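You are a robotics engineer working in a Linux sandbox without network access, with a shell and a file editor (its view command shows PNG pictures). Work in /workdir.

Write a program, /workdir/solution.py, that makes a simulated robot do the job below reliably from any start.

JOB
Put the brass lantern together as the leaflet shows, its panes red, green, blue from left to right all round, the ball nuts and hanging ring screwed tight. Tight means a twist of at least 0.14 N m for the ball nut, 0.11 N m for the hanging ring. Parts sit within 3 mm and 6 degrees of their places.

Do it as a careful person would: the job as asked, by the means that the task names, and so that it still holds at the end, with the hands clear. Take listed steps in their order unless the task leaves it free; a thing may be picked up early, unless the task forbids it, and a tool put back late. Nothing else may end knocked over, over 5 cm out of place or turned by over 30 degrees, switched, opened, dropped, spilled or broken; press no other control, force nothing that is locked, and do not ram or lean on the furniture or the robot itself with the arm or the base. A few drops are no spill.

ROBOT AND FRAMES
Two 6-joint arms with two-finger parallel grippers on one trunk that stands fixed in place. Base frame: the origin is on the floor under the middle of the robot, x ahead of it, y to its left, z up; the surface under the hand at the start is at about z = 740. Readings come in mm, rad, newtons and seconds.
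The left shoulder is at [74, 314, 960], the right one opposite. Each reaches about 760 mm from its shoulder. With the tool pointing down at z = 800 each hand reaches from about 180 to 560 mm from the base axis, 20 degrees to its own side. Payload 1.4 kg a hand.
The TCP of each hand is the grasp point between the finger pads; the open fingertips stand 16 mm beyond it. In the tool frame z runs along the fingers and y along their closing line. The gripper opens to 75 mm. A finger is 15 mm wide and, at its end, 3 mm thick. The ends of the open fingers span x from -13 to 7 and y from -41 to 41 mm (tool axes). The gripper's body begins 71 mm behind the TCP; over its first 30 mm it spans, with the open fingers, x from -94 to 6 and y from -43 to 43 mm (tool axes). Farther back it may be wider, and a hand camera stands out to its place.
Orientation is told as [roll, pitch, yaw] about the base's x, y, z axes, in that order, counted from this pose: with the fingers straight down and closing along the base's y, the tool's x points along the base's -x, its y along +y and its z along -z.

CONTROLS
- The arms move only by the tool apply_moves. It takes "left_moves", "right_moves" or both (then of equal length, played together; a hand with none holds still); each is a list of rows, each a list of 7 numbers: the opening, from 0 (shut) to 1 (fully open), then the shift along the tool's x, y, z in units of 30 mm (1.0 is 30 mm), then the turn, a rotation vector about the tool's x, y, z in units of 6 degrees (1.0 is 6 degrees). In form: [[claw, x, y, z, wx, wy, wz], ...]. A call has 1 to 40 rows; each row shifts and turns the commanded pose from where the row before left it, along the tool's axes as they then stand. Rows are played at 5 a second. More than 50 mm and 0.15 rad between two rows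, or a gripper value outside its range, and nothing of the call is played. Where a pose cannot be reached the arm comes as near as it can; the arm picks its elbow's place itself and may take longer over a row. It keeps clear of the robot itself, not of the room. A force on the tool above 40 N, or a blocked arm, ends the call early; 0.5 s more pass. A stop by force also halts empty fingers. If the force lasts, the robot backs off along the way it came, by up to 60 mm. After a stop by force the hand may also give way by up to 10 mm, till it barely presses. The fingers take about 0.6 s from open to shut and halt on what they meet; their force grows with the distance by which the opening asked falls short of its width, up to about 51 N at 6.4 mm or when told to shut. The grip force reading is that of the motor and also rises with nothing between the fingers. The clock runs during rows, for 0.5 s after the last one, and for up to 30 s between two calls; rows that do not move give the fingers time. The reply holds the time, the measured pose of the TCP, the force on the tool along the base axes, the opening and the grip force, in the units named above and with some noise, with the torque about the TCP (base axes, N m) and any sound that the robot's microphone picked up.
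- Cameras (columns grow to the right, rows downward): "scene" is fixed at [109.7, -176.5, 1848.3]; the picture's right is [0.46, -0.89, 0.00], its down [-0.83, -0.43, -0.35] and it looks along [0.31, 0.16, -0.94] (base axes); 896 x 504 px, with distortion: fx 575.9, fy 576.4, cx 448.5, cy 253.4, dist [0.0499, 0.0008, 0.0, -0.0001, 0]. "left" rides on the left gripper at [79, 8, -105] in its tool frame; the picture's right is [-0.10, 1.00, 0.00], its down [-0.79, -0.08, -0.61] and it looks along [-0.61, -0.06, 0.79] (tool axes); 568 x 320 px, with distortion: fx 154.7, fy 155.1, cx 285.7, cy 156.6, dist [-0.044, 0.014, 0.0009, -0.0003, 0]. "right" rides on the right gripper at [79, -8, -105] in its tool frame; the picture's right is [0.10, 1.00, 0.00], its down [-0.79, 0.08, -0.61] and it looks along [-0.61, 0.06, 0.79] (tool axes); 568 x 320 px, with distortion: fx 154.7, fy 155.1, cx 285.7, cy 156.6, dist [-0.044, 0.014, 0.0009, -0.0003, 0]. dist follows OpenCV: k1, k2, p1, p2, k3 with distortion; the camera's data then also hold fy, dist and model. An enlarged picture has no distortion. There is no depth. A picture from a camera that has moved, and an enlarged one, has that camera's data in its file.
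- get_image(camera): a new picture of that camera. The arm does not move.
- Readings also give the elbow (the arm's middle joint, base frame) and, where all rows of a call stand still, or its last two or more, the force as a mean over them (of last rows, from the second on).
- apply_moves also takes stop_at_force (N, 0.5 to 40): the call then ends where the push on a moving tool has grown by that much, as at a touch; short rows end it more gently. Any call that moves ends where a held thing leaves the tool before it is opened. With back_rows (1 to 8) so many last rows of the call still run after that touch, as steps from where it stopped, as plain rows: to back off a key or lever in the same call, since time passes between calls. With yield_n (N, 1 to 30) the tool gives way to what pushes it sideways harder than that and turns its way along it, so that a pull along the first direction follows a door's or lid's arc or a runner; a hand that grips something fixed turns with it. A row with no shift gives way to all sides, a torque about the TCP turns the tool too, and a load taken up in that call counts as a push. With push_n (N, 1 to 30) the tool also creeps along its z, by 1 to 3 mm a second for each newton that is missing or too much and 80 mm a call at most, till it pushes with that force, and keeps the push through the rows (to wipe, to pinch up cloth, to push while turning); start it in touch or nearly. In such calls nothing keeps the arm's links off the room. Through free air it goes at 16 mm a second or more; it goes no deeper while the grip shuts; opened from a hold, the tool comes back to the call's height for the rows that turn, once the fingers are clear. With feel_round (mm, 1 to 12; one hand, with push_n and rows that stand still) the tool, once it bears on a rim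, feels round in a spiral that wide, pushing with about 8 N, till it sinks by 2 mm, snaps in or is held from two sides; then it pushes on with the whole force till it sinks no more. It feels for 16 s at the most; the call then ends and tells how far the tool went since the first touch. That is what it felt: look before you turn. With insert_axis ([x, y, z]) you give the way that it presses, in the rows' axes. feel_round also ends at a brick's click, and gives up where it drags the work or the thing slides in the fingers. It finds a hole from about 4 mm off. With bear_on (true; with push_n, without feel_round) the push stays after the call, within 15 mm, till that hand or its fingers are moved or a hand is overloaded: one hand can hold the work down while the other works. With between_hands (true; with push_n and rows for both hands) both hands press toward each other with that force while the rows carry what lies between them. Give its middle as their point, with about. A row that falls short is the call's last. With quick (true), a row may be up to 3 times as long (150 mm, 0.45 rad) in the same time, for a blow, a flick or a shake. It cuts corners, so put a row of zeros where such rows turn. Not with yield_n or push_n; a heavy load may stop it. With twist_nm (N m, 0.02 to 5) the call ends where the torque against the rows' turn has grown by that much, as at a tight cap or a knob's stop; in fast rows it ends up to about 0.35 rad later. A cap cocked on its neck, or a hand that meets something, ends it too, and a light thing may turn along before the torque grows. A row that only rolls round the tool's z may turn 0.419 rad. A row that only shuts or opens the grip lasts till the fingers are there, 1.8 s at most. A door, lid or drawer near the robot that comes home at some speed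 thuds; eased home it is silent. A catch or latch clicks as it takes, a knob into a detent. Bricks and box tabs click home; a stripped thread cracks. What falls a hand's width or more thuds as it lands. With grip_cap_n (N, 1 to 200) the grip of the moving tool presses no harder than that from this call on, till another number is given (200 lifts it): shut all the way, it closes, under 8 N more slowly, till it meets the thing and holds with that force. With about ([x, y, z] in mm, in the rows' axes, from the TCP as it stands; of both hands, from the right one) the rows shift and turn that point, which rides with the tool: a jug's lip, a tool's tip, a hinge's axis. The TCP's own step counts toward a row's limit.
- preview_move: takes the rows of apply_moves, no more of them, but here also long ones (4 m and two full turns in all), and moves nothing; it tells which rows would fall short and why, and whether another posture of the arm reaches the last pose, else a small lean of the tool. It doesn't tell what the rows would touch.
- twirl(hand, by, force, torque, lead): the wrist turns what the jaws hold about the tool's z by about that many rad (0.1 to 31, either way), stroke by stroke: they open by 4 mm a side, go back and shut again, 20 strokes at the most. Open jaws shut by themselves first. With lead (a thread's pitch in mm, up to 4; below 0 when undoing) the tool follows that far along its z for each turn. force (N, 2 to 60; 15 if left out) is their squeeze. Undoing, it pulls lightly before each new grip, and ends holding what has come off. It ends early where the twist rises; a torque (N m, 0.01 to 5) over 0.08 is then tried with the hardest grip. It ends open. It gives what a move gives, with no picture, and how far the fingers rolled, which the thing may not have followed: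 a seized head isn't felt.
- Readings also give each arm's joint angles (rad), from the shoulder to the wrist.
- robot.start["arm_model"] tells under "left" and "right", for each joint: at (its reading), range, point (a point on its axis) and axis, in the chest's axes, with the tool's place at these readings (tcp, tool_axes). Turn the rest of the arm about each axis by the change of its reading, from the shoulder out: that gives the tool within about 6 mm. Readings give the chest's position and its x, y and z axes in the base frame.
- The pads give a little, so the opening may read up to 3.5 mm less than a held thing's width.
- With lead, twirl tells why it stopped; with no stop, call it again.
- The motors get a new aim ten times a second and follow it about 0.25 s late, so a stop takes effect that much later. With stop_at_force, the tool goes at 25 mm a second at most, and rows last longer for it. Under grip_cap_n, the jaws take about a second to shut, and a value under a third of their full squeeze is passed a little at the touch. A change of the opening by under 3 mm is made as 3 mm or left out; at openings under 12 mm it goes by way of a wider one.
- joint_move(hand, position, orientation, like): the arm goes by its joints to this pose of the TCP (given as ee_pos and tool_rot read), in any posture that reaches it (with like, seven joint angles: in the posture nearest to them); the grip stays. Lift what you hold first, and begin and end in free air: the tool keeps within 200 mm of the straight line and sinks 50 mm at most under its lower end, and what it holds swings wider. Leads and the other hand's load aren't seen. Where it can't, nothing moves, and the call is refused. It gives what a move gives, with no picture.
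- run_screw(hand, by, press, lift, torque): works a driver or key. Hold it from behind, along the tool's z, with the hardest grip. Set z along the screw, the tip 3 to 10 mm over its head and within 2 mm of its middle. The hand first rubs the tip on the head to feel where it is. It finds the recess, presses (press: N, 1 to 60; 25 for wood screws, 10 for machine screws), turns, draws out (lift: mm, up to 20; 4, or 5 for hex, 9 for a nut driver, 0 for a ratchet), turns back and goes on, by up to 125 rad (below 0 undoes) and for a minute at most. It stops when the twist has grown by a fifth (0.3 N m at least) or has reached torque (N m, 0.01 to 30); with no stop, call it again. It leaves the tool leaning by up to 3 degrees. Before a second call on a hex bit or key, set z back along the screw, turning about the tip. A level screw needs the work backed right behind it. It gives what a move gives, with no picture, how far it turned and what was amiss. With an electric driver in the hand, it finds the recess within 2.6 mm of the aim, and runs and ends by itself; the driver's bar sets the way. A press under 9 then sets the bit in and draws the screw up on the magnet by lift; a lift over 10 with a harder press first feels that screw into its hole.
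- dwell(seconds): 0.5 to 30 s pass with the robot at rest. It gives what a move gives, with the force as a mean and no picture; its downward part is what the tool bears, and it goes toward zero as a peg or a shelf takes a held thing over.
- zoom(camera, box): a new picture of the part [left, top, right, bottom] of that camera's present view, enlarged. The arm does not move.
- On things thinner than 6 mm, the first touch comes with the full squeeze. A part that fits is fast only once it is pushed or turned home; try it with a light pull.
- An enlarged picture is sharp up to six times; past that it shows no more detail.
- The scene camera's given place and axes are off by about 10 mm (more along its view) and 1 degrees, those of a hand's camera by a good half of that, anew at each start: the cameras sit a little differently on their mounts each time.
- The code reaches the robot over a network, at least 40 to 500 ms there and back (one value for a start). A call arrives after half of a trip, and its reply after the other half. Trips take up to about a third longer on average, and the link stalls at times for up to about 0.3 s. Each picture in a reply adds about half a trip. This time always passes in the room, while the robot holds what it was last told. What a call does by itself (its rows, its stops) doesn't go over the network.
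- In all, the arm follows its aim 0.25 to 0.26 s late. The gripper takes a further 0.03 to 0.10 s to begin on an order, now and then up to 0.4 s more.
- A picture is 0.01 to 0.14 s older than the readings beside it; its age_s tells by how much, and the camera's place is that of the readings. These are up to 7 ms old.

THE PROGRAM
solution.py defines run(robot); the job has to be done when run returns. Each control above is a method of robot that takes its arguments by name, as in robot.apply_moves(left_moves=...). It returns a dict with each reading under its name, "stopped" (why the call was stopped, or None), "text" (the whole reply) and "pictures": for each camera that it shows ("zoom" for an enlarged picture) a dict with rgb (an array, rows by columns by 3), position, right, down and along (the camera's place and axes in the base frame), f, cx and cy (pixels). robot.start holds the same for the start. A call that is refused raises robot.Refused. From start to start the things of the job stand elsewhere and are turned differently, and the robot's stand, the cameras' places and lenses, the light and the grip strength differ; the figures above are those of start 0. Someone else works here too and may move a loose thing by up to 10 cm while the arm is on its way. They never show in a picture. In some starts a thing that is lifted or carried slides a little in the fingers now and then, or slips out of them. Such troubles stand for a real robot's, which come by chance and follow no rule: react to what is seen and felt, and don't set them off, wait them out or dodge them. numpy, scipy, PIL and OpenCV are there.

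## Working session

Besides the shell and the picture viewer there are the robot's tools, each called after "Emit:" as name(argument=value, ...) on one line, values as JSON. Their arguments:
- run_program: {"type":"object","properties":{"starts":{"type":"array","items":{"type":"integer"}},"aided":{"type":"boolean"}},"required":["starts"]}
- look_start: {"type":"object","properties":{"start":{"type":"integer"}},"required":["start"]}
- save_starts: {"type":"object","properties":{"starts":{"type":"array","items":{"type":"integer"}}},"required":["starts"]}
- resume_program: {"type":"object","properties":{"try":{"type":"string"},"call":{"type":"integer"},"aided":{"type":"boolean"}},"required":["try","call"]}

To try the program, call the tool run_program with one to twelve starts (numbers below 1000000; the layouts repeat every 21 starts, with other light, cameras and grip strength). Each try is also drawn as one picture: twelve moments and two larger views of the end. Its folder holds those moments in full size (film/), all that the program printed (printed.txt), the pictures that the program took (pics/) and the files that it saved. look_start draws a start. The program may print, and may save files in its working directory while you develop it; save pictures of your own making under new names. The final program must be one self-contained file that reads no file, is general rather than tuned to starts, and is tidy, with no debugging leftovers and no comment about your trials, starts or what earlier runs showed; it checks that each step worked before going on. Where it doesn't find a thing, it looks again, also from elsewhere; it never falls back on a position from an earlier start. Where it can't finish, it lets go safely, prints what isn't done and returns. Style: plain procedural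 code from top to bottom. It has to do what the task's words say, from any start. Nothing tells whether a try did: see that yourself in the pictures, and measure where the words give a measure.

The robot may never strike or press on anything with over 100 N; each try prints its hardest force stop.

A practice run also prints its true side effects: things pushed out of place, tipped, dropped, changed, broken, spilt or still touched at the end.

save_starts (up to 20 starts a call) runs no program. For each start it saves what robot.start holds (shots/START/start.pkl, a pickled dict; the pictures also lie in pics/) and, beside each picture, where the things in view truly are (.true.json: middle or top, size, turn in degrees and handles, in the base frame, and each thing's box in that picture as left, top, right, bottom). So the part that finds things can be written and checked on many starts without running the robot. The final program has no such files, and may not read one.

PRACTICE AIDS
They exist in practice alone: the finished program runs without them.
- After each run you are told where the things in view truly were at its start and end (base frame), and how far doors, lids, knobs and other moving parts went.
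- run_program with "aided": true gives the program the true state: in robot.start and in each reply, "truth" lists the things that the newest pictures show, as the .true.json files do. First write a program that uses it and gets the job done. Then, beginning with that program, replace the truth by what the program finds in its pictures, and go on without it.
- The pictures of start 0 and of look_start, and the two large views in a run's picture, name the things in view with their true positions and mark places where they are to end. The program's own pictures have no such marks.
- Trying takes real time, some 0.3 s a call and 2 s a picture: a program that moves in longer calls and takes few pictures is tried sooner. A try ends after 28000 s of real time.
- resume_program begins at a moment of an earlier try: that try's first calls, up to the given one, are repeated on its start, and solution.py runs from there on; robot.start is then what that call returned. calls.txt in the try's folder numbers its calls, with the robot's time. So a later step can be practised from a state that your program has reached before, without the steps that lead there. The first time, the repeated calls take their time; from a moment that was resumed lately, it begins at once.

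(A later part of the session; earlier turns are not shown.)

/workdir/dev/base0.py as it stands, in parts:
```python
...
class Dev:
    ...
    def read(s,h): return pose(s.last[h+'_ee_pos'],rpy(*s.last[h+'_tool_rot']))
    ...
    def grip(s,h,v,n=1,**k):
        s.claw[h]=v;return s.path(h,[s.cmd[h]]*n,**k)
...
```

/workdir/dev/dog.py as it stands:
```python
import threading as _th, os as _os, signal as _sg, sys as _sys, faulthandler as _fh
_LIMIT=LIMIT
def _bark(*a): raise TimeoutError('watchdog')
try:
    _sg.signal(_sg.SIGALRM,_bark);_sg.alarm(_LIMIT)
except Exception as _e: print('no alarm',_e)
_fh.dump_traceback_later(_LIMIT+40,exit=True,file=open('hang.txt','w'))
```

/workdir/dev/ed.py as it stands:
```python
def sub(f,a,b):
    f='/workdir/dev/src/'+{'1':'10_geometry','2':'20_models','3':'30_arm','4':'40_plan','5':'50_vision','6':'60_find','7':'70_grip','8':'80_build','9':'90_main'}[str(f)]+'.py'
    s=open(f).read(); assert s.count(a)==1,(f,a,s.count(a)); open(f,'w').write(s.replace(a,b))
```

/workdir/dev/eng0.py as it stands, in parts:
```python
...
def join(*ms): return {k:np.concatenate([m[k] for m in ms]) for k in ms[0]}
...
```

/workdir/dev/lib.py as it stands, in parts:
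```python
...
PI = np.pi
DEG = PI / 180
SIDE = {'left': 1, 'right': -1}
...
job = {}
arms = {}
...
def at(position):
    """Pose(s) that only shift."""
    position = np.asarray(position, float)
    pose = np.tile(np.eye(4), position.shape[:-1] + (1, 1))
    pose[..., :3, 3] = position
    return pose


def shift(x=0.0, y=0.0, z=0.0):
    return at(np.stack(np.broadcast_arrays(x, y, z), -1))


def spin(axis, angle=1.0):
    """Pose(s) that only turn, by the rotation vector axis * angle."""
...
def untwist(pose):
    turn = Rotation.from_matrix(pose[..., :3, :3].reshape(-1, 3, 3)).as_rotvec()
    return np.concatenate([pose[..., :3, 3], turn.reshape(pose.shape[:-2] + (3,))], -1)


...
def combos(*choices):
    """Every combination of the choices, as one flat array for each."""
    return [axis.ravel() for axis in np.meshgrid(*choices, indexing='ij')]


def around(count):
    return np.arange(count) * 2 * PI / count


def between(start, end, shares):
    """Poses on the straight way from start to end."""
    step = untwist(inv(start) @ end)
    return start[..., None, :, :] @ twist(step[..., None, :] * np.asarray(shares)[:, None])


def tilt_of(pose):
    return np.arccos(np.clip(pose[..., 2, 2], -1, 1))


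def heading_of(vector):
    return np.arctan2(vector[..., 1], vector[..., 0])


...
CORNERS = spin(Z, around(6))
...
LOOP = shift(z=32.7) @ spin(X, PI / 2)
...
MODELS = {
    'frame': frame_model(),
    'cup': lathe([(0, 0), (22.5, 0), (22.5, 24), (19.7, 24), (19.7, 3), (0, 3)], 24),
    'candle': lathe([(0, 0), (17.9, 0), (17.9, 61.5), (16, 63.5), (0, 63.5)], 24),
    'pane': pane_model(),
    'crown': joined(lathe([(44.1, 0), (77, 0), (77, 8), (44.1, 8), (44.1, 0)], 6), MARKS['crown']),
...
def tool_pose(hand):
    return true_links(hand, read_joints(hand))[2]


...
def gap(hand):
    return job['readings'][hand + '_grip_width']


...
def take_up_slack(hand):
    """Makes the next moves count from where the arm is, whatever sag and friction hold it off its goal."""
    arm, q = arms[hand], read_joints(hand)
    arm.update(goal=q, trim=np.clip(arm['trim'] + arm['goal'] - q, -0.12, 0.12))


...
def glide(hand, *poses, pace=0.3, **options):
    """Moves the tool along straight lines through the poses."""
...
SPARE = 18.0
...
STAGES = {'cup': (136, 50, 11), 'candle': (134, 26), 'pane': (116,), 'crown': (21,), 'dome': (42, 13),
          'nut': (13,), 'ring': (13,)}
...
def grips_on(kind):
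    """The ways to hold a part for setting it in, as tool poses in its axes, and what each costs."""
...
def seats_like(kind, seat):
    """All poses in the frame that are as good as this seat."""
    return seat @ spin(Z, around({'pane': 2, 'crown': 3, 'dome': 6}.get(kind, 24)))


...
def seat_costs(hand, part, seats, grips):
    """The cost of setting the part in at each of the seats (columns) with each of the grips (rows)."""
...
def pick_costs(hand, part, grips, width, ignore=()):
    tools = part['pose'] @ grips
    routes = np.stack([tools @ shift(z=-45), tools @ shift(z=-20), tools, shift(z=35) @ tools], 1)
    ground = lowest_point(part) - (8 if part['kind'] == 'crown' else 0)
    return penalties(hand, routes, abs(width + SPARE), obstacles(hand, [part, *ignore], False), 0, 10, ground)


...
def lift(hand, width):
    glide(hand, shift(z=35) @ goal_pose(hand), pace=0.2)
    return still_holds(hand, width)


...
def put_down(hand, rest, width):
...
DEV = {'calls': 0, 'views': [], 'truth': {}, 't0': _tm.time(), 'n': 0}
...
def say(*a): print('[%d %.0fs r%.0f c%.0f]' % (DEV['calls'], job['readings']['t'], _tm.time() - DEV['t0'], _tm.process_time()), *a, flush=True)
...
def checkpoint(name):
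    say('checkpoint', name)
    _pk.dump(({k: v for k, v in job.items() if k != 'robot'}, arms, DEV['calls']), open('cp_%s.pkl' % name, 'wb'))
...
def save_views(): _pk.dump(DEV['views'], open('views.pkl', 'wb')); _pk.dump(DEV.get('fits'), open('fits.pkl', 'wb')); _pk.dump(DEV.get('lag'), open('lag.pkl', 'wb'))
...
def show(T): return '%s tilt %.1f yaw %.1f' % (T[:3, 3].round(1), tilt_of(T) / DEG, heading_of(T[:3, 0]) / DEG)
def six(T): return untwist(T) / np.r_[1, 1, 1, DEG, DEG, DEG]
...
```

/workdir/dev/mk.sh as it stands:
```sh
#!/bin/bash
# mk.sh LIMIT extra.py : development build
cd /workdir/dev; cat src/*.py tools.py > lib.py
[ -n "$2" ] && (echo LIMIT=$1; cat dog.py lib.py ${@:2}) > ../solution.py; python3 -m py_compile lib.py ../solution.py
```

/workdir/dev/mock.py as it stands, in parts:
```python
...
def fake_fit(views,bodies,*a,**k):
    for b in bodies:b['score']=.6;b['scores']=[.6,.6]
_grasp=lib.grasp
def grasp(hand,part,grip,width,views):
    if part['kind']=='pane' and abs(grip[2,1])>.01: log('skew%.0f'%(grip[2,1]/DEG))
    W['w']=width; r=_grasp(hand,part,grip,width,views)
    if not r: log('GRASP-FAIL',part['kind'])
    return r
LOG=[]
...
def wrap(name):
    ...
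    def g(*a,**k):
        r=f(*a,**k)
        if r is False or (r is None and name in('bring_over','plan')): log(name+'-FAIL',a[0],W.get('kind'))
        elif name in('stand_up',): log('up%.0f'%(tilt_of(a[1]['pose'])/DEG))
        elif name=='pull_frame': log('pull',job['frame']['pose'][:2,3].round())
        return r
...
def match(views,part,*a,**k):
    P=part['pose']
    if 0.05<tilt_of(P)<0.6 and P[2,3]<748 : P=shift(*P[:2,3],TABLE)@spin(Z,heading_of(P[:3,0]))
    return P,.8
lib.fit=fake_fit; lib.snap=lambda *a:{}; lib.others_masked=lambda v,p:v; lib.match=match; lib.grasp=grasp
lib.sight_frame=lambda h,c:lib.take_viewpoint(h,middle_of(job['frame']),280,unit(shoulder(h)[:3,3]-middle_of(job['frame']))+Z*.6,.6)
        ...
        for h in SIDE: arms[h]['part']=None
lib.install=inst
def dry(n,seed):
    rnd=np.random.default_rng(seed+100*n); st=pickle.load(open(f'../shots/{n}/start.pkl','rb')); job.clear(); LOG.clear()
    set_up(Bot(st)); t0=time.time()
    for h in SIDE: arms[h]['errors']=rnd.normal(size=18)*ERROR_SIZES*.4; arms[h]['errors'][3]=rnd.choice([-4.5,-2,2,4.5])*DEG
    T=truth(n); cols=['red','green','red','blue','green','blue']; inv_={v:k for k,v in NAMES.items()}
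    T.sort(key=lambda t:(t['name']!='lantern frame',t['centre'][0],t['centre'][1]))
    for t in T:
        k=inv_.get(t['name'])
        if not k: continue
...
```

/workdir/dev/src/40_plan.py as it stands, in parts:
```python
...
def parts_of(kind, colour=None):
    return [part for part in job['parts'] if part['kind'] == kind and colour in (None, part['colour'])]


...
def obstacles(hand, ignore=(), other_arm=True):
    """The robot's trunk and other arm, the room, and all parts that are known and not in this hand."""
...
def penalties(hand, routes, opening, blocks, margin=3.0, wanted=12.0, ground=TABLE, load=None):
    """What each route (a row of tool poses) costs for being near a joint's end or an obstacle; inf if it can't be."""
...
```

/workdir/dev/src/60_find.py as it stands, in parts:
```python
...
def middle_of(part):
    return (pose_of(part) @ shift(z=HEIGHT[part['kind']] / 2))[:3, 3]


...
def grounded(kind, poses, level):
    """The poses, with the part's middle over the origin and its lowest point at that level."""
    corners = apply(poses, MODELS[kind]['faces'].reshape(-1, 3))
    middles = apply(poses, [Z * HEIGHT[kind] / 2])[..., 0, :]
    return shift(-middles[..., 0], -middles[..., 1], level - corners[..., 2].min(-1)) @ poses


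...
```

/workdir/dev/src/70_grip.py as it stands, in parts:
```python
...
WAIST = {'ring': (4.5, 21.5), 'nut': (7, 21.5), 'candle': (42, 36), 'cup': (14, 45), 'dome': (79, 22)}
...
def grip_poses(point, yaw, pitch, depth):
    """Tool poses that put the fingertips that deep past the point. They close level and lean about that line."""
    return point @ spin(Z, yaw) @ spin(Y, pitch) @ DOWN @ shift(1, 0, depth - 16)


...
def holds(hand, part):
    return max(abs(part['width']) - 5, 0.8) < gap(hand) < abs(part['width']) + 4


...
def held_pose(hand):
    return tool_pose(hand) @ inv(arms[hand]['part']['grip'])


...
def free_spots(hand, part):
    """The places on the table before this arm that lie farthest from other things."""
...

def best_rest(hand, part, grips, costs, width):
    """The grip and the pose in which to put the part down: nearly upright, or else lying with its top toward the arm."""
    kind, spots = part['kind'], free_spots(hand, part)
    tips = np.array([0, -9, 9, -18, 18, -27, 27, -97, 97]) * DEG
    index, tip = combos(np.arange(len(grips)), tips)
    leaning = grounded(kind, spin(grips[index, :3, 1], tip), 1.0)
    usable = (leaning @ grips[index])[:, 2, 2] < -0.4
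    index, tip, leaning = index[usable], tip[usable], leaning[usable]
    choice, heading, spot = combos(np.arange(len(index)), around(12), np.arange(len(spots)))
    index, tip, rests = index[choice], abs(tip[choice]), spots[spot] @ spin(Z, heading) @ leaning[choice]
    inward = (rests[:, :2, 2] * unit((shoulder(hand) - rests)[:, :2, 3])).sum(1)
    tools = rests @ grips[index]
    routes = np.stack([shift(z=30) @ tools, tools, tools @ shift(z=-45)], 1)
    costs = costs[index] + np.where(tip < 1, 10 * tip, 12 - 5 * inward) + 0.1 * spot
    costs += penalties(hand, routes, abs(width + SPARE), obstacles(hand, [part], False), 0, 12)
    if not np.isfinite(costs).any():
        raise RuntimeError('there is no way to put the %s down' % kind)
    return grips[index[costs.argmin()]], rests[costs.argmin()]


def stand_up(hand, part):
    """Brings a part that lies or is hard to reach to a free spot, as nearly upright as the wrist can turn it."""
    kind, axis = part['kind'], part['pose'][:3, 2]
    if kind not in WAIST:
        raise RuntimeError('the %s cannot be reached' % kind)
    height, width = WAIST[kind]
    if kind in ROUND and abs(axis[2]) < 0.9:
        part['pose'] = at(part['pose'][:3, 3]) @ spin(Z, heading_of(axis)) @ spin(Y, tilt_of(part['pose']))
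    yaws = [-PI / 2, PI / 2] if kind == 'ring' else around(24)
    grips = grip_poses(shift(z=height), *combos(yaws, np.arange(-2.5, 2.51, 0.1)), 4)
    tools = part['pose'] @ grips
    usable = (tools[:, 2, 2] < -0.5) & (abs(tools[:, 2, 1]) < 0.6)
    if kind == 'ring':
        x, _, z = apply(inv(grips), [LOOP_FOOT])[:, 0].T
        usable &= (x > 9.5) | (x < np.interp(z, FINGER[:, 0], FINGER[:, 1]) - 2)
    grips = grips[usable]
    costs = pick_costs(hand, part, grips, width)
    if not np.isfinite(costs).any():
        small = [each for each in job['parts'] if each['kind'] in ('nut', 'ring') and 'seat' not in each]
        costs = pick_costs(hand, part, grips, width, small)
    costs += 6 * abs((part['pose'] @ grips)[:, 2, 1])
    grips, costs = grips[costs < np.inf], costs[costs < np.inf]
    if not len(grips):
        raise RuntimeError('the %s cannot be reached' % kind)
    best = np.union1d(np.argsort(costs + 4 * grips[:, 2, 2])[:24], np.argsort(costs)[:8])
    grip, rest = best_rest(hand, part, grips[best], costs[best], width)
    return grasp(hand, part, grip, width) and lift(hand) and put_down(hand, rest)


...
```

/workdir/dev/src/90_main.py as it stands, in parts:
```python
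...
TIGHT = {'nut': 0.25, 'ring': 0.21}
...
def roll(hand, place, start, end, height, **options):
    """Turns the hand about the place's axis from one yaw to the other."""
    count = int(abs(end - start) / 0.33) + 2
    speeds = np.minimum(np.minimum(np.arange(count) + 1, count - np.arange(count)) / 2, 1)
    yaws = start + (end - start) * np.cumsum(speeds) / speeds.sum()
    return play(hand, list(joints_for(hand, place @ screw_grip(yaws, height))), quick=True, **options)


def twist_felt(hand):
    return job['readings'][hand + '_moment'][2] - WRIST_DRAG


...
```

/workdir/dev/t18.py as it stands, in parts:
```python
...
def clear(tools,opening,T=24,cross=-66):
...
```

```bash
cd /workdir/dev; python3 - <<'E'
from ed import sub
sub(8,'''        if not holds(hand, part) or min(base['score'], found['score']) < 0.35:
            return None''','''        if not holds(hand, part) or min(base['score'], found['scores'][1]) < 0.38:
            return None''')
sub(8,'''        if min(found['scores']) > 0.4 or (kind != 'cup' and found['scores'][1] > 0.4):
''','''        if kind != 'cup' or found['scores'][0] > 0.42:
''')
sub(8,"if len(heights) > 1 and miss < 4:","if len(heights) > 1 and miss < 3:")
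sub(8,"[max(1 - 0.2 * tries, 0.6) if miss < 4 else 1]","[max(1.2 - 0.2 * max(tries, 1), 0.6)]")
sub(8,'''    pivot = tool_pose(views[0]['hand'])
    for angle in np.array([0, -10, 10, -20, 20]) * DEG:
        turned = pivot @ spin(Y, angle) @ inv(pivot) @ pose
''','''    pivot, axis = (pose, Z) if kind == 'ring' else (tool_pose(views[0]['hand']), Y)
    for angle in np.array([0, -10, 10, -20, 20]) * DEG:
        turned = pivot @ spin(axis, angle) @ inv(pivot) @ pose
''')
sub(8,"    if min(found['scores']) < 0.42 < base['scores'][0]:","    if found['scores'][1] < 0.45 < base['score']:")
sub(8,"    elif norm(error[:2]) < 10 and","    elif kind not in TIGHT and norm(error[:2]) < 10 and")
sub(6,'''            if pose is not None:
                job['frame']['pose'], job['studs known'] = pose, False
''','''            if pose is not None:
                before = job['frame'].get('pose', pose)
                pose = max(pose @ CORNERS, key=lambda turned: turned[:3, 0] @ before[:3, 0])
                job['frame']['pose'], job['studs known'] = pose, False
''')
sub(9,"for step, end in enumerate(np.arange(yaw - 0.08, last, -0.08)[:10]):\n        roll(hand, place, end + 0.08, end, -0.5)","for step, end in enumerate(np.arange(yaw - 0.05, last, -0.05)[:14]):\n        roll(hand, place, end + 0.05, end, -0.5)")
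sub(9,"(step > 3 and felt < 0.07)","(step > 5 and felt < 0.07)")
E
cat > log.py <<'E'

# ---- logging wrappers
DEV['fits'] = []; DEV['lag'] = []; DEV['start'] = int(_os2.getcwd().split('start')[-1].split('_')[0]) if 'start' in _os2.getcwd() else -1
def _wrap(name, after):
    f = globals()[name]
    def g(*a, **k):
        r = f(*a, **k)
        try: after(r, *a, **k)
        except Exception as e: print('log error', name, repr(e))
        return r
    globals()[name] = g
def _n(v): return ' '.join('%.1f' % x for x in v)
def _s(v): return '/'.join('%d' % (100 * x) for x in np.ravel(v))
_fit = fit
def fit(views, bodies, *a, **k):
    before = [{x: b[x] for x in ('pose', 'pivot', 'sigma')} for b in bodies]
    _fit(views, bodies, *a, **k)
    kinds = [next((n for n, m in MODELS.items() if m['faces'] is b['model']['faces']), 'lantern') for b in bodies]
    DEV['fits'].append(dict(by=_sy._getframe(1).f_code.co_name, ids=[v['id'] for v in views], kinds=kinds, before=before, after=[b['pose'] for b in bodies],
        scores=[b['score'] for b in bodies], each=[b['scores'] for b in bodies], seats=[(p['kind'], p['seat']) for p in job['parts'] if 'seat' in p], args=(a, k)))
_wrap('match', lambda r, *a: DEV.update(match=r))
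_wrap('measure', lambda r, *a: DEV.setdefault('ms', []).append((DEV['calls'] - 1, r[0], dict(r[1], pose=r[1]['pose'].copy()), DEV['fits'][-1]['by'] == 'search_near')))
_locate = locate
def locate(h, p):
    c = DEV['calls']; b = middle_of(p); _locate(h, p)
    say('located', p['kind'], _n(middle_of(p)), 't%.0f' % (tilt_of(p['pose']) / DEG), 'off %.0f' % norm(middle_of(p) - b), _s(DEV['match']['scores']), 'SEARCHED' if DEV['calls'] - c > 5 else '')
_wrap('grasp', lambda r, h, p, g, w: say('grasp' if r else 'GRASP FAILED', h[0], p['kind'], 'gap %.1f' % gap(h), _s(DEV['fits'][-1]['scores']), 'nudge', _n(DEV['nudge']), 'fit', _n(six(inv(DEV['fits'][-1]['before'][0]['pose']) @ DEV['fits'][-1]['after'][0])), 'p%.0f' % (180 - tilt_of(tool_pose(h)) / DEG)))
_wrap('shift_to_edges', lambda r, *a: DEV.update(nudge=r))
_wrap('put_down', lambda r, h, rest: say('put down', r, show(rest)))
_wrap('pull_frame', lambda r, s: say('pulled', s.round(), show(job['frame']['pose'])))
def _ms(seat):
    for c, b, f, s in DEV.pop('ms', []): print('    ', c, _n(six(inv(b['pose'] @ seat) @ f['pose'])), '|', _s(b['scores'] + f['scores']), 'WIDE' if s else '')
def _rel(r, h, p, seat, place): say('SEATED' if r else 'NOT SEATED', p['kind']); _ms(seat)
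_wrap('release', _rel)
for _m in ('travel', 'take_viewpoint', 'lift', 'stand_up', 'set_in', 'sight_frame', 'glide'):
    _wrap(_m, lambda r, *a, _m=_m, **k: r or say('failed:', _m, a[0], 'from', _sy._getframe(2).f_code.co_name))
_steer = steer
def steer(hand, part, seat, heights):
    g = part['grip']; r = _steer(hand, part, seat, heights)
    say('steer', 'grip change', _n(six(g @ inv(part['grip']))), '' if r is not None else 'FAILED'); _ms(seat)
    return r
_install = install
def install(part, seat):
    DEV['n'] += 1; checkpoint('%d%s' % (DEV['n'], part['kind'])); _install(part, seat); save_views()
_height_over = height_over; DEV['hs'] = []
def height_over(hand, place):
    h = _height_over(hand, place); e = six(inv(place) @ held_pose(hand)).round(1)
    if not DEV['hs'] or DEV['hs'][-1][0] != DEV['calls']: DEV['hs'].append((DEV['calls'], '%.1f(%.1f %.1f F%.0f)' % (h, e[0], e[1], job['readings'][hand + '_wrist_force'][2])))
    return h
def _hs(name):
    def f(r, *a):
        if name == 'lower' or not r: say(name, r, ' '.join(x[1] for x in DEV['hs'])); DEV['hs'].clear()
    return f
_wrap('enter', _hs('enter')); _wrap('lower', _hs('lower'))
_wrap('tighten', lambda r, h, *a: say('tighten %.2f' % r, ' '.join(DEV.pop('tw', []))))
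def _sc(r, h, p, seat, place): say('screw', r, ' '.join(DEV.pop('tw', []))); _ms(seat)
_wrap('screw', _sc)
_wrap('roll', lambda r, h, p, a, b, z, **k: b < a and DEV.setdefault('tw', []).append(('%.1f/' % z if z != -0.5 else '') + '%d%s' % (100 * twist_felt(h), '' if r else '!')))
E
cat > e10.py <<'E'
_run = run; _get_ready = get_ready
def get_ready():
    _get_ready()
    for h in SIDE: print(h, _n(np.degrees(arms[h]['errors'][:6])), '|', _n(arms[h]['errors'][6:9]), '|', _n(arms[h]['errors'][12:15]))
def run(robot):
    try: _run(robot)
    finally:
        say('end'); save_views(); print(' ' * 1500 + '.')
E
python3 - <<'E'
s=open('/workdir/dev/mock.py').read()
s=s.replace("def grasp(hand,part,grip,width,views):","def grasp(hand,part,grip,width):").replace("_grasp(hand,part,grip,width,views)","_grasp(hand,part,grip,width)")
s=s.replace("    return P,.8\n","    return {'pose':P,'score':.6}\n").replace("lib.grasp=grasp","lib.grasp=grasp; lib.shift_to_edges=lambda *a:np.zeros(3)")
s=s.replace("        elif name=='pull_frame'","        elif name=='pull_frame'").replace("b['scores']=[.6,.6]","b['scores']=[.6,.6];b['pose']=b['pose'].copy()")
open('/workdir/dev/mock.py','w').write(s)
E
bash mk.sh 3000 log.py e10.py; (timeout 500 python3 mock.py 1 0 1 2 3 4 5 6 7 8 9 > /tmp/m1.txt 2>&1 &  timeout 500 python3 mock.py 1 10 11 12 13 14 15 16 17 18 19 > /tmp/m2.txt 2>&1; wait); cat /tmp/m1.txt /tmp/m2.txt | cut -c1-420
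```

```text
0 q4 [4, -4] pull [277.  30.] pull [286. 118.] |cu |ca |pa |pa |pa |pa |pa |pa |cr |nu up27 |nu |nu up97 up9 |do |ri up27 sim 1028 cpu 45
1 q4 [-2, 2] pull [277.  30.] pull [286. 118.] |cu |ca |pa |pa |pa |pa |pa |pa |cr |nu |nu up9 |nu up0 |do |ri up27 sim 1015 cpu 51
2 q4 [4, -4] pull [277. -70.] pull [285. 118.] |cu |ca |pa |pa |pa |pa |pa |pa |cr |nu up0 |nu up0 |nu up0 |do |ri up97 up27 sim 1078 cpu 57
3 q4 [2, -4] pull [277. -20.] pull [285. 118.] |cu |ca |pa |pa |pa |pa |pa |pa |cr |nu up9 |nu up27 |nu up9 |do |ri up97 up27 sim 1054 cpu 50
4 q4 [-2, -4] pull [277. -20.] pull [285. 118.] |cu |ca |pa |pa |pa |pa |pa |pa |cr |nu up9 |nu up0 |nu up18 |do |ri up27 sim 1037 cpu 54
5 q4 [2, 2] pull [277. -20.] pull [285. 118.] |cu |ca |pa |pa |pa |pa |pa |pa |cr |nu up0 |nu |nu |do |ri sim 957 cpu 47
6 q4 [4, -2] pull [277. -20.] pull [285. 118.] |cu |ca |pa |pa |pa |pa |pa |pa |cr |nu up18 |nu |nu up9 |do |ri up27 sim 1002 cpu 50
7 q4 [2, -4] pull [277. 111.] |cu |ca |pa |pa |pa |pa |pa |pa |cr |nu up18 |nu up27 |nu up97 up9 |do |ri sim 1035 cpu 51
8 q4 [-4, -2] pull [277.  30.] pull [286. 118.] |cu |ca |pa |pa |pa |pa |pa |pa |cr |nu |nu up9 |nu up0 |do |ri up97 up27 sim 1050 cpu 50
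10 q4 [-2, -4] pull [292. -67.] pull [300. 118.] |cu |ca |pa skew6 |pa ERROR the pane cannot be reached [505. 260. 803.] |pa |pa skew5 |pa |pa skew5 |cr |nu up9 |nu |nu |do |ri up27 sim 941 cpu 42
11 q4 [-2, 4] pull [277. -70.] pull [285. 118.] |cu |ca |pa |pa |pa |pa |pa |pa |cr |nu up27 |nu up97 up18 |nu up0 |do |ri up97 up27 sim 1102 cpu 57
12 q4 [-4, -4] pull [ 277. -120.] pull [285. 118.] |cu |ca |pa |pa |pa |pa |pa |pa |cr |nu |nu |nu up0 |do |ri up97 up27 sim 999 cpu 47
13 q4 [2, -4] pull [277.  14.] pull [286. 118.] |cu |ca |pa |pa |pa |pa |pa |pa |cr |nu up18 |nu up0 |nu |do |ri up97 up27 sim 1041 cpu 50
14 q4 [-2, 4] pull [277. -70.] pull [285. 118.] |cu |ca |pa |pa |pa |pa |pa |pa |cr |nu up97 up18 |nu |nu up27 |do |ri up97 up27 sim 1087 cpu 52
15 q4 [2, 4] pull [277. -70.] pull [285. 118.] |cu |ca |pa |pa |pa |pa |pa |pa |cr |nu |nu |nu up27 |do |ri up97 up27 sim 1003 cpu 45
16 q4 [4, 2] pull [277. -20.] pull [285. 118.] |cu |ca |pa |pa |pa |pa |pa |pa |cr |nu up27 |nu up18 |nu |do |ri up97 up97 up97 up97 up97 up97 up97 up97 ERROR the ring could not be set in [295. 480. 750.] sim 1040 cpu 48
17 q4 [2, 4] pull [277. -20.] pull [285. 118.] |cu |ca |pa |pa |pa |pa |pa |pa |cr |nu |nu up9 |nu up0 |do |ri up27 sim 997 cpu 54
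18 q4 [4, 2] pull [277.  30.] pull [286. 118.] |cu |ca |pa |pa |pa |pa |pa |pa |cr |nu up0 |nu |nu |do |ri up27 sim 976 cpu 48
19 q4 [-4, 2] pull [ 277. -120.] pull [285. 118.] |cu |ca |pa |pa |pa |pa |pa |pa |cr |nu up18 |nu up0 |nu up0 |do |ri sim 1022 cpu 58
```

```bash
cd /workdir/dev; python3 - <<'E'
from ed import sub
sub(7,'''    height, width = WAIST[kind]
''','''    by_loop = kind == 'ring' and abs(part['pose'][2, 0]) < 0.2 and axis[2] < -0.15 and not part.get('slipped')
    height, width = (LOOP[2, 3], 36) if by_loop else WAIST[kind]
''')
sub(7,'''    if kind == 'ring':
        x, _, z =''','''    if kind == 'ring' and not by_loop:
        x, _, z =''')
sub(7,'''    return grasp(hand, part, grip, width) and lift(hand) and put_down(hand, rest)
''','''    done = grasp(hand, part, grip, width) and lift(hand) and put_down(hand, rest)
    part['slipped'] = by_loop and not done
''')
sub(7,"    tips = np.array([0, -9, 9, -18, 18, -27, 27, -97, 97]) * DEG\n","    tips = np.outer([-1, 1], [0, 9, 18, 100] + [27] * (kind == 'nut')).ravel()[1:] * DEG\n")
sub(7,"part['width'] + SPARE + 12 * (part['kind'] == 'ring')","max(part['width'], 36 * (part['kind'] == 'ring'), key=abs) + SPARE")
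E
sed -i "s/'stand_up', 'set_in'/'set_in'/" log.py
bash mk.sh 3000 log.py e10.py
cat > t26.py <<'E'
import mock,lib
from lib import *
_pf=lib.pick_for
def pf(hand,part,seat):
    r=_pf(hand,part,seat)
    if r is None and part['kind']=='pane':
        grips,own=grips_on('pane'); sc=seat_costs(hand,part,seats_like('pane',seat),grips).min(1)
        print('seat',np.isfinite(sc).reshape(2,15,4).any(2).astype(int))
        for skew in np.array([0,6,-6,10,-10])*DEG:
            pc=pick_costs(hand,part,grips@shift(z=8)@spin(X,skew)@shift(z=-8),5); print(skew/DEG,np.isfinite(pc).reshape(2,15,4).any(2).astype(int))
        print(show(job['frame']['pose']@seat),show(part['pose']))
    return r
lib.pick_for=pf
mock.dry(10,1)
E
(python3 t26.py > /tmp/m1.txt 2>&1 & python3 mock.py 1 16 0 3 > /tmp/m2.txt 2>&1; wait); cat /tmp/m1.txt /tmp/m2.txt
```

```text
seat [[0 0 0 0 0 0 0 0 0 0 0 0 0 0 0]
 [0 0 0 0 0 0 0 0 0 0 0 0 0 0 0]]
0.0 [[1 1 1 1 1 1 1 1 1 1 1 1 0 0 0]
 [0 0 0 1 1 1 1 1 1 1 1 1 1 1 1]]
6.0 [[0 0 0 0 0 0 0 0 0 0 0 0 0 0 0]
 [1 1 1 1 1 1 1 1 1 1 1 1 1 1 1]]
-6.0 [[1 1 1 1 1 1 1 1 1 1 1 1 1 1 1]
 [0 0 0 0 0 0 0 0 0 0 0 0 0 0 0]]
10.0 [[0 0 0 0 0 0 0 0 0 0 0 0 0 0 0]
 [1 1 1 1 1 1 1 1 1 1 1 1 1 1 1]]
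-10.0 [[1 1 1 1 1 1 1 1 1 1 1 1 1 0 0]
 [0 0 0 0 0 0 0 0 0 0 0 0 0 0 0]]
[335.   75.2 768. ] tilt 0.0 yaw 39.0 [505. 260. 748.] tilt 0.0 yaw -90.0
10 q4 [-2, -4] pull [292. -67.] pull [300. 118.] |cu |ca |pa skew6 |pa ERROR the pane cannot be reached [505. 260. 803.] |pa |pa skew5 |pa |pa skew5 |cr |nu up9 |nu |nu |do |ri up9 sim 943 cpu 47
16 q4 [4, 2] pull [277. -20.] pull [285. 118.] |cu |ca |pa |pa |pa |pa |pa |pa |cr |nu up27 |nu up18 |nu |do |ri up100 up100 up100 up100 up100 up100 up100 up100 ERROR the ring could not be set in [295. 480. 749.] sim 1043 cpu 48
0 q4 [4, -4] pull [277.  30.] pull [286. 118.] |cu |ca |pa |pa |pa |pa |pa |pa |cr |nu up27 |nu |nu up100 up18 |do |ri up100 up18 sim 1054 cpu 25
3 q4 [2, -4] pull [277. -20.] pull [285. 118.] |cu |ca |pa |pa |pa |pa |pa |pa |cr |nu up9 |nu up27 |nu up9 |do |ri up100 up9 sim 1058 cpu 25
```

```bash
cd /workdir/dev; python3 - <<'E'
from ed import sub
sub(7,"'pane': (142, 116)","'pane': (122, 116)")
sub(7,'''def seat_costs(hand''','''def hover(kind, seats, height):
    """The pose(s) at that height over the seats. A pane waits inside its slot at first, clear of the studs."""
    inward = 0.27 * (kind == 'pane' and height == STAGES[kind][0])
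    return at(-inward * seats[..., :3, 3] * (1, 1, 0)) @ seats @ shift(z=height)


def seat_costs(hand''')
sub(7,'''    heights = shift(z=np.array([STAGES[kind][0] + 2, min(STAGES[kind][-1], 25), 3]))
    routes = (job['frame']['pose'] @ seats[:, None] @ heights) @ grips[:, None, None]
''','''    way = np.stack([hover(kind, seats, height) for height in (STAGES[kind][0], STAGES[kind][-1], 3)], 1)
    routes = job['frame']['pose'] @ way @ grips[:, None, None]
''')
sub(8,'''        place, tries = base['pose'] @ seat, tries + 1
        error = untwist(inv(place @ shift(z=heights[0])) @ held_pose(hand))
''','''        place, tries = base['pose'] @ seat, tries + 1
        error = untwist(inv(base['pose'] @ hover(kind, seat, heights[0])) @ held_pose(hand))
''')
sub(8,'''        goal = between(held_pose(hand), place @ shift(z=heights[0]), [max(1.2 - 0.2 * max(tries, 1), 0.6)])[0]
        take_up_slack(hand)
        glide(hand, goal @ part['grip'], pace=0.2)
''','''        gain = np.clip(1.2 - 0.2 * tries, 0.6, 1)
        goal = between(held_pose(hand), base['pose'] @ hover(kind, seat, heights[0]), [gain])[0]
        take_up_slack(hand)
        glide(hand, goal @ part['grip'], pace=0.2)
''')
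sub(8,"    over = job['frame']['pose'] @ seat @ shift(z=STAGES[kind][0])\n","    over = job['frame']['pose'] @ hover(kind, seat, STAGES[kind][0])\n")
sub(8,'''        heights = STAGES[kind][-2:]
        rise_to''','''        heights = STAGES[kind][-2 if kind == 'cup' else -1:]
        rise_to''')
E
bash mk.sh 3000 log.py e10.py
cat > t26.py <<'E'
import mock,lib
from lib import *
_br=lib.best_rest
def br(hand,part,grips,costs,width):
    if part['kind']=='ring':
        print(show(part['pose']),'axis heading',heading_of(part['pose'][:3,2])/DEG,width)
        print(np.c_[np.degrees(np.arccos(-grips[:,2,2])),180-tilt_of(part['pose']@grips)/DEG,grips[:,2,0],costs].T.round(1))
        raise RuntimeError('x') if len(mock.LOG) and mock.LOG[-1]=='up100' else None
    return _br(hand,part,grips,costs,width)
def br2(*a):
    try: return br(*a)
    except TypeError: return _br(*a)
lib.best_rest=br2
mock.dry(16,1)
E
(python3 t26.py > /tmp/m1.txt 2>&1 & python3 mock.py 1 10 > /tmp/m2.txt 2>&1; wait); cat /tmp/m1.txt /tmp/m2.txt
```

```text
[553.3 443.7 758.1] tilt 99.0 yaw 22.4 axis heading -67.63634400378197 36
[[143.2 137.5 131.8 126.1 120.3 103.1 108.9 114.6 120.3 126.1]
 [ 44.2  38.5  32.8  27.1  21.3   4.1   9.9  15.6  21.3  27.1]
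 [ -0.6  -0.7  -0.7  -0.8  -0.9   1.    0.9   0.9   0.9   0.8]
 [  1.4   0.9   0.8   0.8   0.9   0.8   0.5   0.5   0.5   0.7]]
[317.1 492.8 754. ] tilt 100.0 yaw -60.0 axis heading -149.99999999994415 36
[[ 91.7  97.4 103.1 108.9 114.6 120.3 126.1 131.8]
 [  8.3   2.6   3.1   8.9  14.6  20.3  26.1  31.8]
 [  1.    1.    1.    0.9   0.9   0.9   0.8   0.7]
 [  0.4   0.2   0.2   0.2   0.3   0.3   0.3   0.8]]
16 q4 [4, 2] pull [277. -20.] pull [285. 118.] |cu |ca |pa |pa |pa |pa |pa |pa |cr |nu up27 |nu up18 |nu |do |ri up100 ERROR x [295. 480. 749.] sim 907 cpu 41
10 q4 [-2, -4] pull [292. -67.] pull [300. 118.] |cu |ca |pa skew-6 |pa |pa |pa skew5 |pa |pa skew5 |cr |nu up9 |nu |nu |do |ri up9 sim 989 cpu 42
```

```bash
cd /workdir/dev; python3 - <<'E'
from ed import sub
s=open('src/70_grip.py').read()
a=s.index('def best_rest('); b=s.index('def stand_up(')
s=s[:a]+'''def best_rest(hand, part, grips, costs, width):
    """The grip and the pose in which to put the part down: nearly upright, or else lying handy for a slanting grip."""
    kind, spots, blocks = part['kind'], free_spots(hand, part), obstacles(hand, [part], False)
    places = (spots[:, None] @ spin(Z, around(12))).reshape(-1, 4, 4)
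    slanting = places[:, None] @ grip_poses(shift(12, 0, 10), PI, -0.75, 4) @ shift(z=np.array([-45, 0]))
    handy = np.minimum(penalties(hand, slanting, abs(width + SPARE), blocks, 0, 12), 6)
    tips = np.outer([-1, 1], [0, 9, 18, 100] + [27] * (kind == 'nut')).ravel()[1:] * DEG
    index, tip = combos(np.arange(len(grips)), tips)
    leaning = grounded(kind, spin(grips[index, :3, 1], tip), 1.0)
    leaning = spin(Z, -heading_of(leaning[:, :3, 2])) @ leaning
    usable = np.flatnonzero((leaning @ grips[index])[:, 2, 2] < -0.4)
    choice, place = combos(usable, np.arange(len(places)))
    index, tip, rests = index[choice], abs(tip[choice]), places[place] @ leaning[choice]
    tools = rests @ grips[index]
    routes = np.stack([shift(z=30) @ tools, tools, tools @ shift(z=-45)], 1)
    costs = costs[index] + np.where(tip < 1, 10 * tip, 8 + 2 * handy[place]) + 0.01 * place
    costs += penalties(hand, routes, abs(width + SPARE), blocks, 0, 12)
    if not np.isfinite(costs).any():
        raise RuntimeError('there is no way to put the %s down' % kind)
    return grips[index[costs.argmin()]], rests[costs.argmin()]


'''+s[b:]
open('src/70_grip.py','w').write(s)
s=open('mock.py').read()
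s=s.replace("lib.install=inst\n","lib.install=inst\nimport os\nif os.environ.get('ONLY'):\n    _in=lib.install_next\n    def in2(kind,seat,colour=None):\n        if kind in os.environ['ONLY']: return _in(kind,seat,colour)\n        next(p for p in parts_of(kind,colour) if 'seat' not in p)['seat']=seat\n    lib.install_next=in2\n")
open('mock.py','w').write(s)
E
bash mk.sh 3000 log.py e10.py; export ONLY=nut,ring; (timeout 550 python3 mock.py 1 0 1 2 3 4 5 6 7 8 9 > /tmp/m1.txt 2>&1 &  timeout 550 python3 mock.py 1 10 11 12 13 14 15 16 17 18 19 > /tmp/m2.txt 2>&1; wait); cat /tmp/m1.txt /tmp/m2.txt | cut -c1-420
```

```text
0 q4 [4, -4] pull [277.  30.] pull [286. 118.] |nu up27 |nu |nu up100 up18 |ri up100 up0 sim 623 cpu 32
1 q4 [-2, 2] pull [277.  30.] pull [286. 118.] |nu |nu up9 |nu up0 |ri up100 up0 sim 604 cpu 37
2 q4 [4, -4] pull [277. -70.] pull [285. 118.] |nu up0 |nu up0 |nu up0 |ri up100 up0 sim 638 cpu 47
3 q4 [2, -4] pull [277. -20.] pull [285. 118.] |nu up9 |nu up27 |nu up9 |ri up100 up9 sim 645 cpu 34
4 q4 [-2, -4] pull [277. -20.] pull [285. 118.] |nu up9 |nu up0 |nu up18 |ri up18 sim 604 cpu 35
5 q4 [2, 2] pull [277. -20.] pull [285. 118.] |nu up0 |nu |nu |ri sim 511 cpu 23
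6 q4 [4, -2] pull [277. -20.] pull [285. 118.] |nu up18 |nu |nu up9 |ri up9 sim 574 cpu 32
7 q4 [2, -4] pull [277. 111.] |nu up18 |nu up27 |nu up100 up18 |ri sim 584 cpu 25
8 q4 [-4, -2] pull [277.  30.] pull [286. 118.] |nu |nu up9 |nu up0 |ri plan-FAIL left ring up100 up9 sim 602 cpu 34
9 q4 [2, -2] pull [277.  30.] pull [286. 118.] |nu up27 |nu up100 up18 |nu up100 up18 |ri up18 sim 675 cpu 26
10 q4 [-2, -4] pull [292. -67.] pull [300. 118.] |nu up9 |nu |nu |ri up9 sim 538 cpu 25
11 q4 [-2, 4] pull [277. -70.] pull [285. 118.] |nu up27 |nu up100 up18 |nu up0 |ri up100 up0 sim 659 cpu 43
12 q4 [-4, -4] pull [ 277. -120.] pull [285. 118.] |nu |nu |nu up0 |ri up100 up0 sim 557 cpu 29
13 q4 [2, -4] pull [277.  14.] pull [286. 118.] |nu up18 |nu up0 |nu |ri up100 up9 sim 596 cpu 28
14 q4 [-2, 4] pull [277. -70.] pull [285. 118.] |nu up100 up18 |nu |nu up27 |ri up100 up0 sim 630 cpu 33
15 q4 [2, 4] pull [277. -70.] pull [285. 118.] |nu |nu |nu up27 |ri up100 up0 sim 569 cpu 29
16 q4 [4, 2] pull [277. -20.] pull [285. 118.] |nu up27 |nu up18 |nu |ri up100 up0 sim 595 cpu 29
17 q4 [2, 4] pull [277. -20.] pull [285. 118.] |nu |nu up9 |nu up0 |ri up100 up0 sim 599 cpu 37
18 q4 [4, 2] pull [277.  30.] pull [286. 118.] |nu up0 |nu |nu |ri up9 sim 541 cpu 26
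19 q4 [-4, 2] pull [ 277. -120.] pull [285. 118.] |nu up18 |nu up0 |nu up0 |ri sim 580 cpu 32
```

```bash
cd /workdir/dev; bash mk.sh 3300 log.py e10.py
```

```text
(no output)
```

Emit:
run_program(starts=[2,24])

```text
start 2: the program ran to its end; ended at 483 s after 225 calls; force stops 0; side effects: none; picture: runs/015_start2/film.png
truly, at the start (base frame, mm): lantern frame middle [530.0, -70.0, 818.0], turned -90.0 degrees; lantern pane middle [455.0, 260.0, 803.0], turned -90.0 degrees; lantern pane middle [455.0, 175.0, 803.0], turned -90.0 degrees; lantern pane middle [535.0, 260.0, 803.0], turned -90.0 degrees; lantern pane middle [455.0, 90.0, 803.0], turned -90.0 degrees; lantern pane middle [535.0, 175.0, 803.0], turned -90.0 degrees; lantern pane middle [535.0, 90.0, 803.0], turned -90.0 degrees; candle cup middle [454.0, -217.0, 760.0], turned -89.0 degrees; lantern candle middle [540.0, -215.0, 780.0], turned -89.0 degrees; crown plate middle [502.0, -484.0, 760.0], turned -89.0 degrees; lantern dome middle [499.0, -323.0, 795.0], turned -59.0 degrees; ball nut middle [468.0, 341.0, 759.0], turned -87.0 degrees; ball nut middle [423.0, 367.0, 759.0], turned -90.0 degrees; ball nut middle [602.0, 335.0, 751.0], turned 26.0 degrees; hanging ring middle [569.0, 378.0, 755.0], turned 145.0 degrees; lantern parts board middle [500.0, -376.0, 748.0], turned -89.0 degrees
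truly, at the end (base frame, mm): lantern frame middle [297.0, 108.0, 818.0], turned -155.0 degrees; lantern pane middle [455.0, 260.0, 803.0], turned -90.0 degrees; lantern pane middle [455.0, 175.0, 803.0], turned -90.0 degrees; lantern pane middle [535.0, 260.0, 803.0], turned -90.0 degrees; lantern pane middle [455.0, 90.0, 803.0], turned -90.0 degrees; lantern pane middle [535.0, 175.0, 803.0], turned -90.0 degrees; lantern pane middle [535.0, 90.0, 803.0], turned -90.0 degrees; candle cup middle [347.0, -501.0, 752.0], turned 103.0 degrees; lantern candle middle [540.0, -215.0, 780.0], turned -89.0 degrees; crown plate middle [502.0, -484.0, 760.0], turned -89.0 degrees; lantern dome middle [499.0, -323.0, 795.0], turned -59.0 degrees; ball nut middle [468.0, 341.0, 759.0], turned -87.0 degrees; ball nut middle [423.0, 367.0, 759.0], turned -90.0 degrees; ball nut middle [602.0, 335.0, 751.0], turned 26.0 degrees; hanging ring middle [569.0, 378.0, 755.0], turned 145.0 degrees; lantern parts board middle [500.0, -376.0, 748.0], turned -89.0 degrees
truly, parts that move: water pump slides from 0 (shut) to 24 (open) mm: -0 at the start, -0 to -0 on the way, -0 at the end
[95 222s r205 c46] grasp r frame gap 24.2 59 nudge 0.0 -0.1 -0.5 fit -0.2 -0.8 0.7 0.3 -0.1 -0.2 p41
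[102 239s r221 c48] pulled [-242.    0.    0.] [ 339.9 -110.3  740. ] tilt 0.0 yaw 20.2
[111 259s r235 c49] grasp l frame gap 24.0 65 nudge 1.2 0.0 -2.9 fit 1.1 1.6 1.1 0.2 0.2 0.3 p46
[117 277s r250 c50] pulled [-55. 220.   0.] [292.5 112.9 740. ] tilt 0.0 yaw 26.0
left -0.9 0.7 0.1 4.2 -1.4 -0.6 | 9.5 1.5 -4.0 | 3.5 -3.2 2.3
right 0.6 0.1 0.2 -2.5 -0.6 -0.5 | -9.5 -1.5 1.0 | 2.8 -4.2 7.7
[135 322s r287 c55] checkpoint 1cup
[140 333s r293 c56] located cup 452.1 -212.2 762.2 t1 off 4 57/62 
[147 348s r305 c56] grasp r cup gap 32.0 61 nudge 0.3 0.5 0.4 fit 0.3 -0.0 -0.3 -0.3 -0.6 0.0 p16
[148 350s r307 c56] failed: lift right from pick_for
   ~ heard: thud
Stopped: not found: cup. Not built in: crown, dome, cup, candle, pane, pane, pane, pane, pane, pane, ring, nut, nut, nut.
[225 483s r420 c61] end
                                                                                                                                                                                                                                                                                                                                                                                                                                                                                                                                                                                                                                                                                                                                                                                                                                                                                                                                                                                                                                                                                                                                                                                                                                                                                                                                                                                                                                                                                                                                                            .

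start 24: the program ran to its end; ended at 1486 s after 851 calls; force stops 1, the hardest at 40 N; side effects: none; picture: runs/015_start24/film.png
truly, at the start (base frame, mm): lantern frame middle [530.0, -20.0, 818.0], turned -90.0 degrees; lantern pane middle [455.0, 310.0, 803.0], turned -90.0 degrees; lantern pane middle [455.0, 225.0, 803.0], turned -90.0 degrees; lantern pane middle [535.0, 310.0, 803.0], turned -90.0 degrees; lantern pane middle [455.0, 140.0, 803.0], turned -90.0 degrees; lantern pane middle [535.0, 225.0, 803.0], turned -90.0 degrees; lantern pane middle [535.0, 140.0, 803.0], turned -90.0 degrees; candle cup middle [405.0, -144.0, 758.0], turned 36.0 degrees; lantern candle middle [538.0, -170.0, 780.0], turned -90.0 degrees; crown plate middle [495.0, -438.0, 760.0], turned -90.0 degrees; lantern dome middle [434.0, -246.0, 795.0], turned -6.0 degrees; ball nut middle [424.0, 388.0, 759.0], turned -68.0 degrees; ball nut middle [484.0, 431.0, 759.0], turned -136.0 degrees; ball nut middle [541.0, 380.0, 759.0], turned 137.0 degrees; hanging ring middle [554.0, 462.0, 753.0], turned -146.0 degrees; pane rack board middle [495.0, 280.0, 754.0], turned -90.0 degrees
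truly, at the end (base frame, mm): lantern frame middle [299.0, 112.0, 818.0], turned -93.0 degrees; lantern pane middle [323.0, 62.0, 823.0], turned -153.0 degrees; lantern pane middle [244.0, 115.0, 823.0], turned -93.0 degrees; lantern pane middle [269.0, 66.0, 823.0], turned -33.0 degrees; candle cup middle [298.0, 113.0, 780.0], turned 124.0 degrees; lantern candle middle [299.0, 113.0, 804.0], turned 24.0 degrees; crown plate middle [299.0, 112.0, 884.0], turned 27.0 degrees; lantern dome middle [299.0, 112.0, 928.0], turned 27.0 degrees; ball nut middle [356.0, 141.0, 902.0], turned -105.0 degrees; ball nut middle [246.0, 147.0, 902.0], turned -91.0 degrees; ball nut middle [296.0, 49.0, 902.0], turned -110.0 degrees; hanging ring middle [554.0, 462.0, 753.0], turned -146.0 degrees; lantern parts board middle [495.0, -330.0, 748.0], turned -90.0 degrees; pane rack board middle [495.0, 280.0, 754.0], turned -90.0 degrees
truly, parts that move: water pump slides from 0 (shut) to 24 (open) mm: -0 at the start, -0 to -0 on the way, -0 at the end
86.9 | 64/63/52/58 
     798 0.1 -1.3 -0.2 -2.0 1.5 87.2 | 64/63/49/56 
[811 1421s r1557 c103] SEATED nut
     810 0.4 -0.3 -0.1 0.3 -0.7 0.2 | 63/63/57/57 
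[811 1421s r1557 c103] checkpoint 13dome
[816 1431s r1566 c104] located dome 421.7 -248.4 794.1 t0 off 3 53/58 
[823 1442s r1574 c104] grasp r dome gap 20.8 51 nudge 0.5 -0.3 0.9 fit 0.8 0.3 -0.7 -0.2 -0.2 -0.1 p29
[839 1462s r1602 c107] steer grip change -1.6 -0.4 0.3 0.1 0.3 0.5 
     829 -5.5 -0.5 42.5 0.3 0.5 0.3 | 59/65/53/47 
     832 0.4 0.4 43.0 -0.1 -0.1 -0.1 | 58/66/53/49 
     835 0.8 0.7 11.7 -0.2 -0.1 0.2 | 58/64/54/51 
     838 -0.2 -0.5 11.1 -0.3 0.2 0.1 | 59/65/53/54 
[840 1465s r1605 c107] lower True 11.1(-0.2 -0.5 F1) 1.0(-0.5 0.2 F-2)
[844 1467s r1609 c108] SEATED dome
     843 0.4 0.1 1.0 0.3 -0.0 0.2 | 61/64/52/53 
[844 1467s r1609 c108] checkpoint 14ring
[849 1481s r1619 c109] located ring 550.3 464.0 751.4 t111 off 3 58/56 
Stopped: the ring cannot be reached. Not built in: ring.
[851 1486s r1622 c109] end
                                                                                                                                                                                                                                                                                                                                                                                                                                                                                                                                                                                                                                                                                                                                                                                                                                                                                                                                                                                                                                                                                                                                                                                                                                                                                                                                                                                                                                                                                                                                                            .
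```

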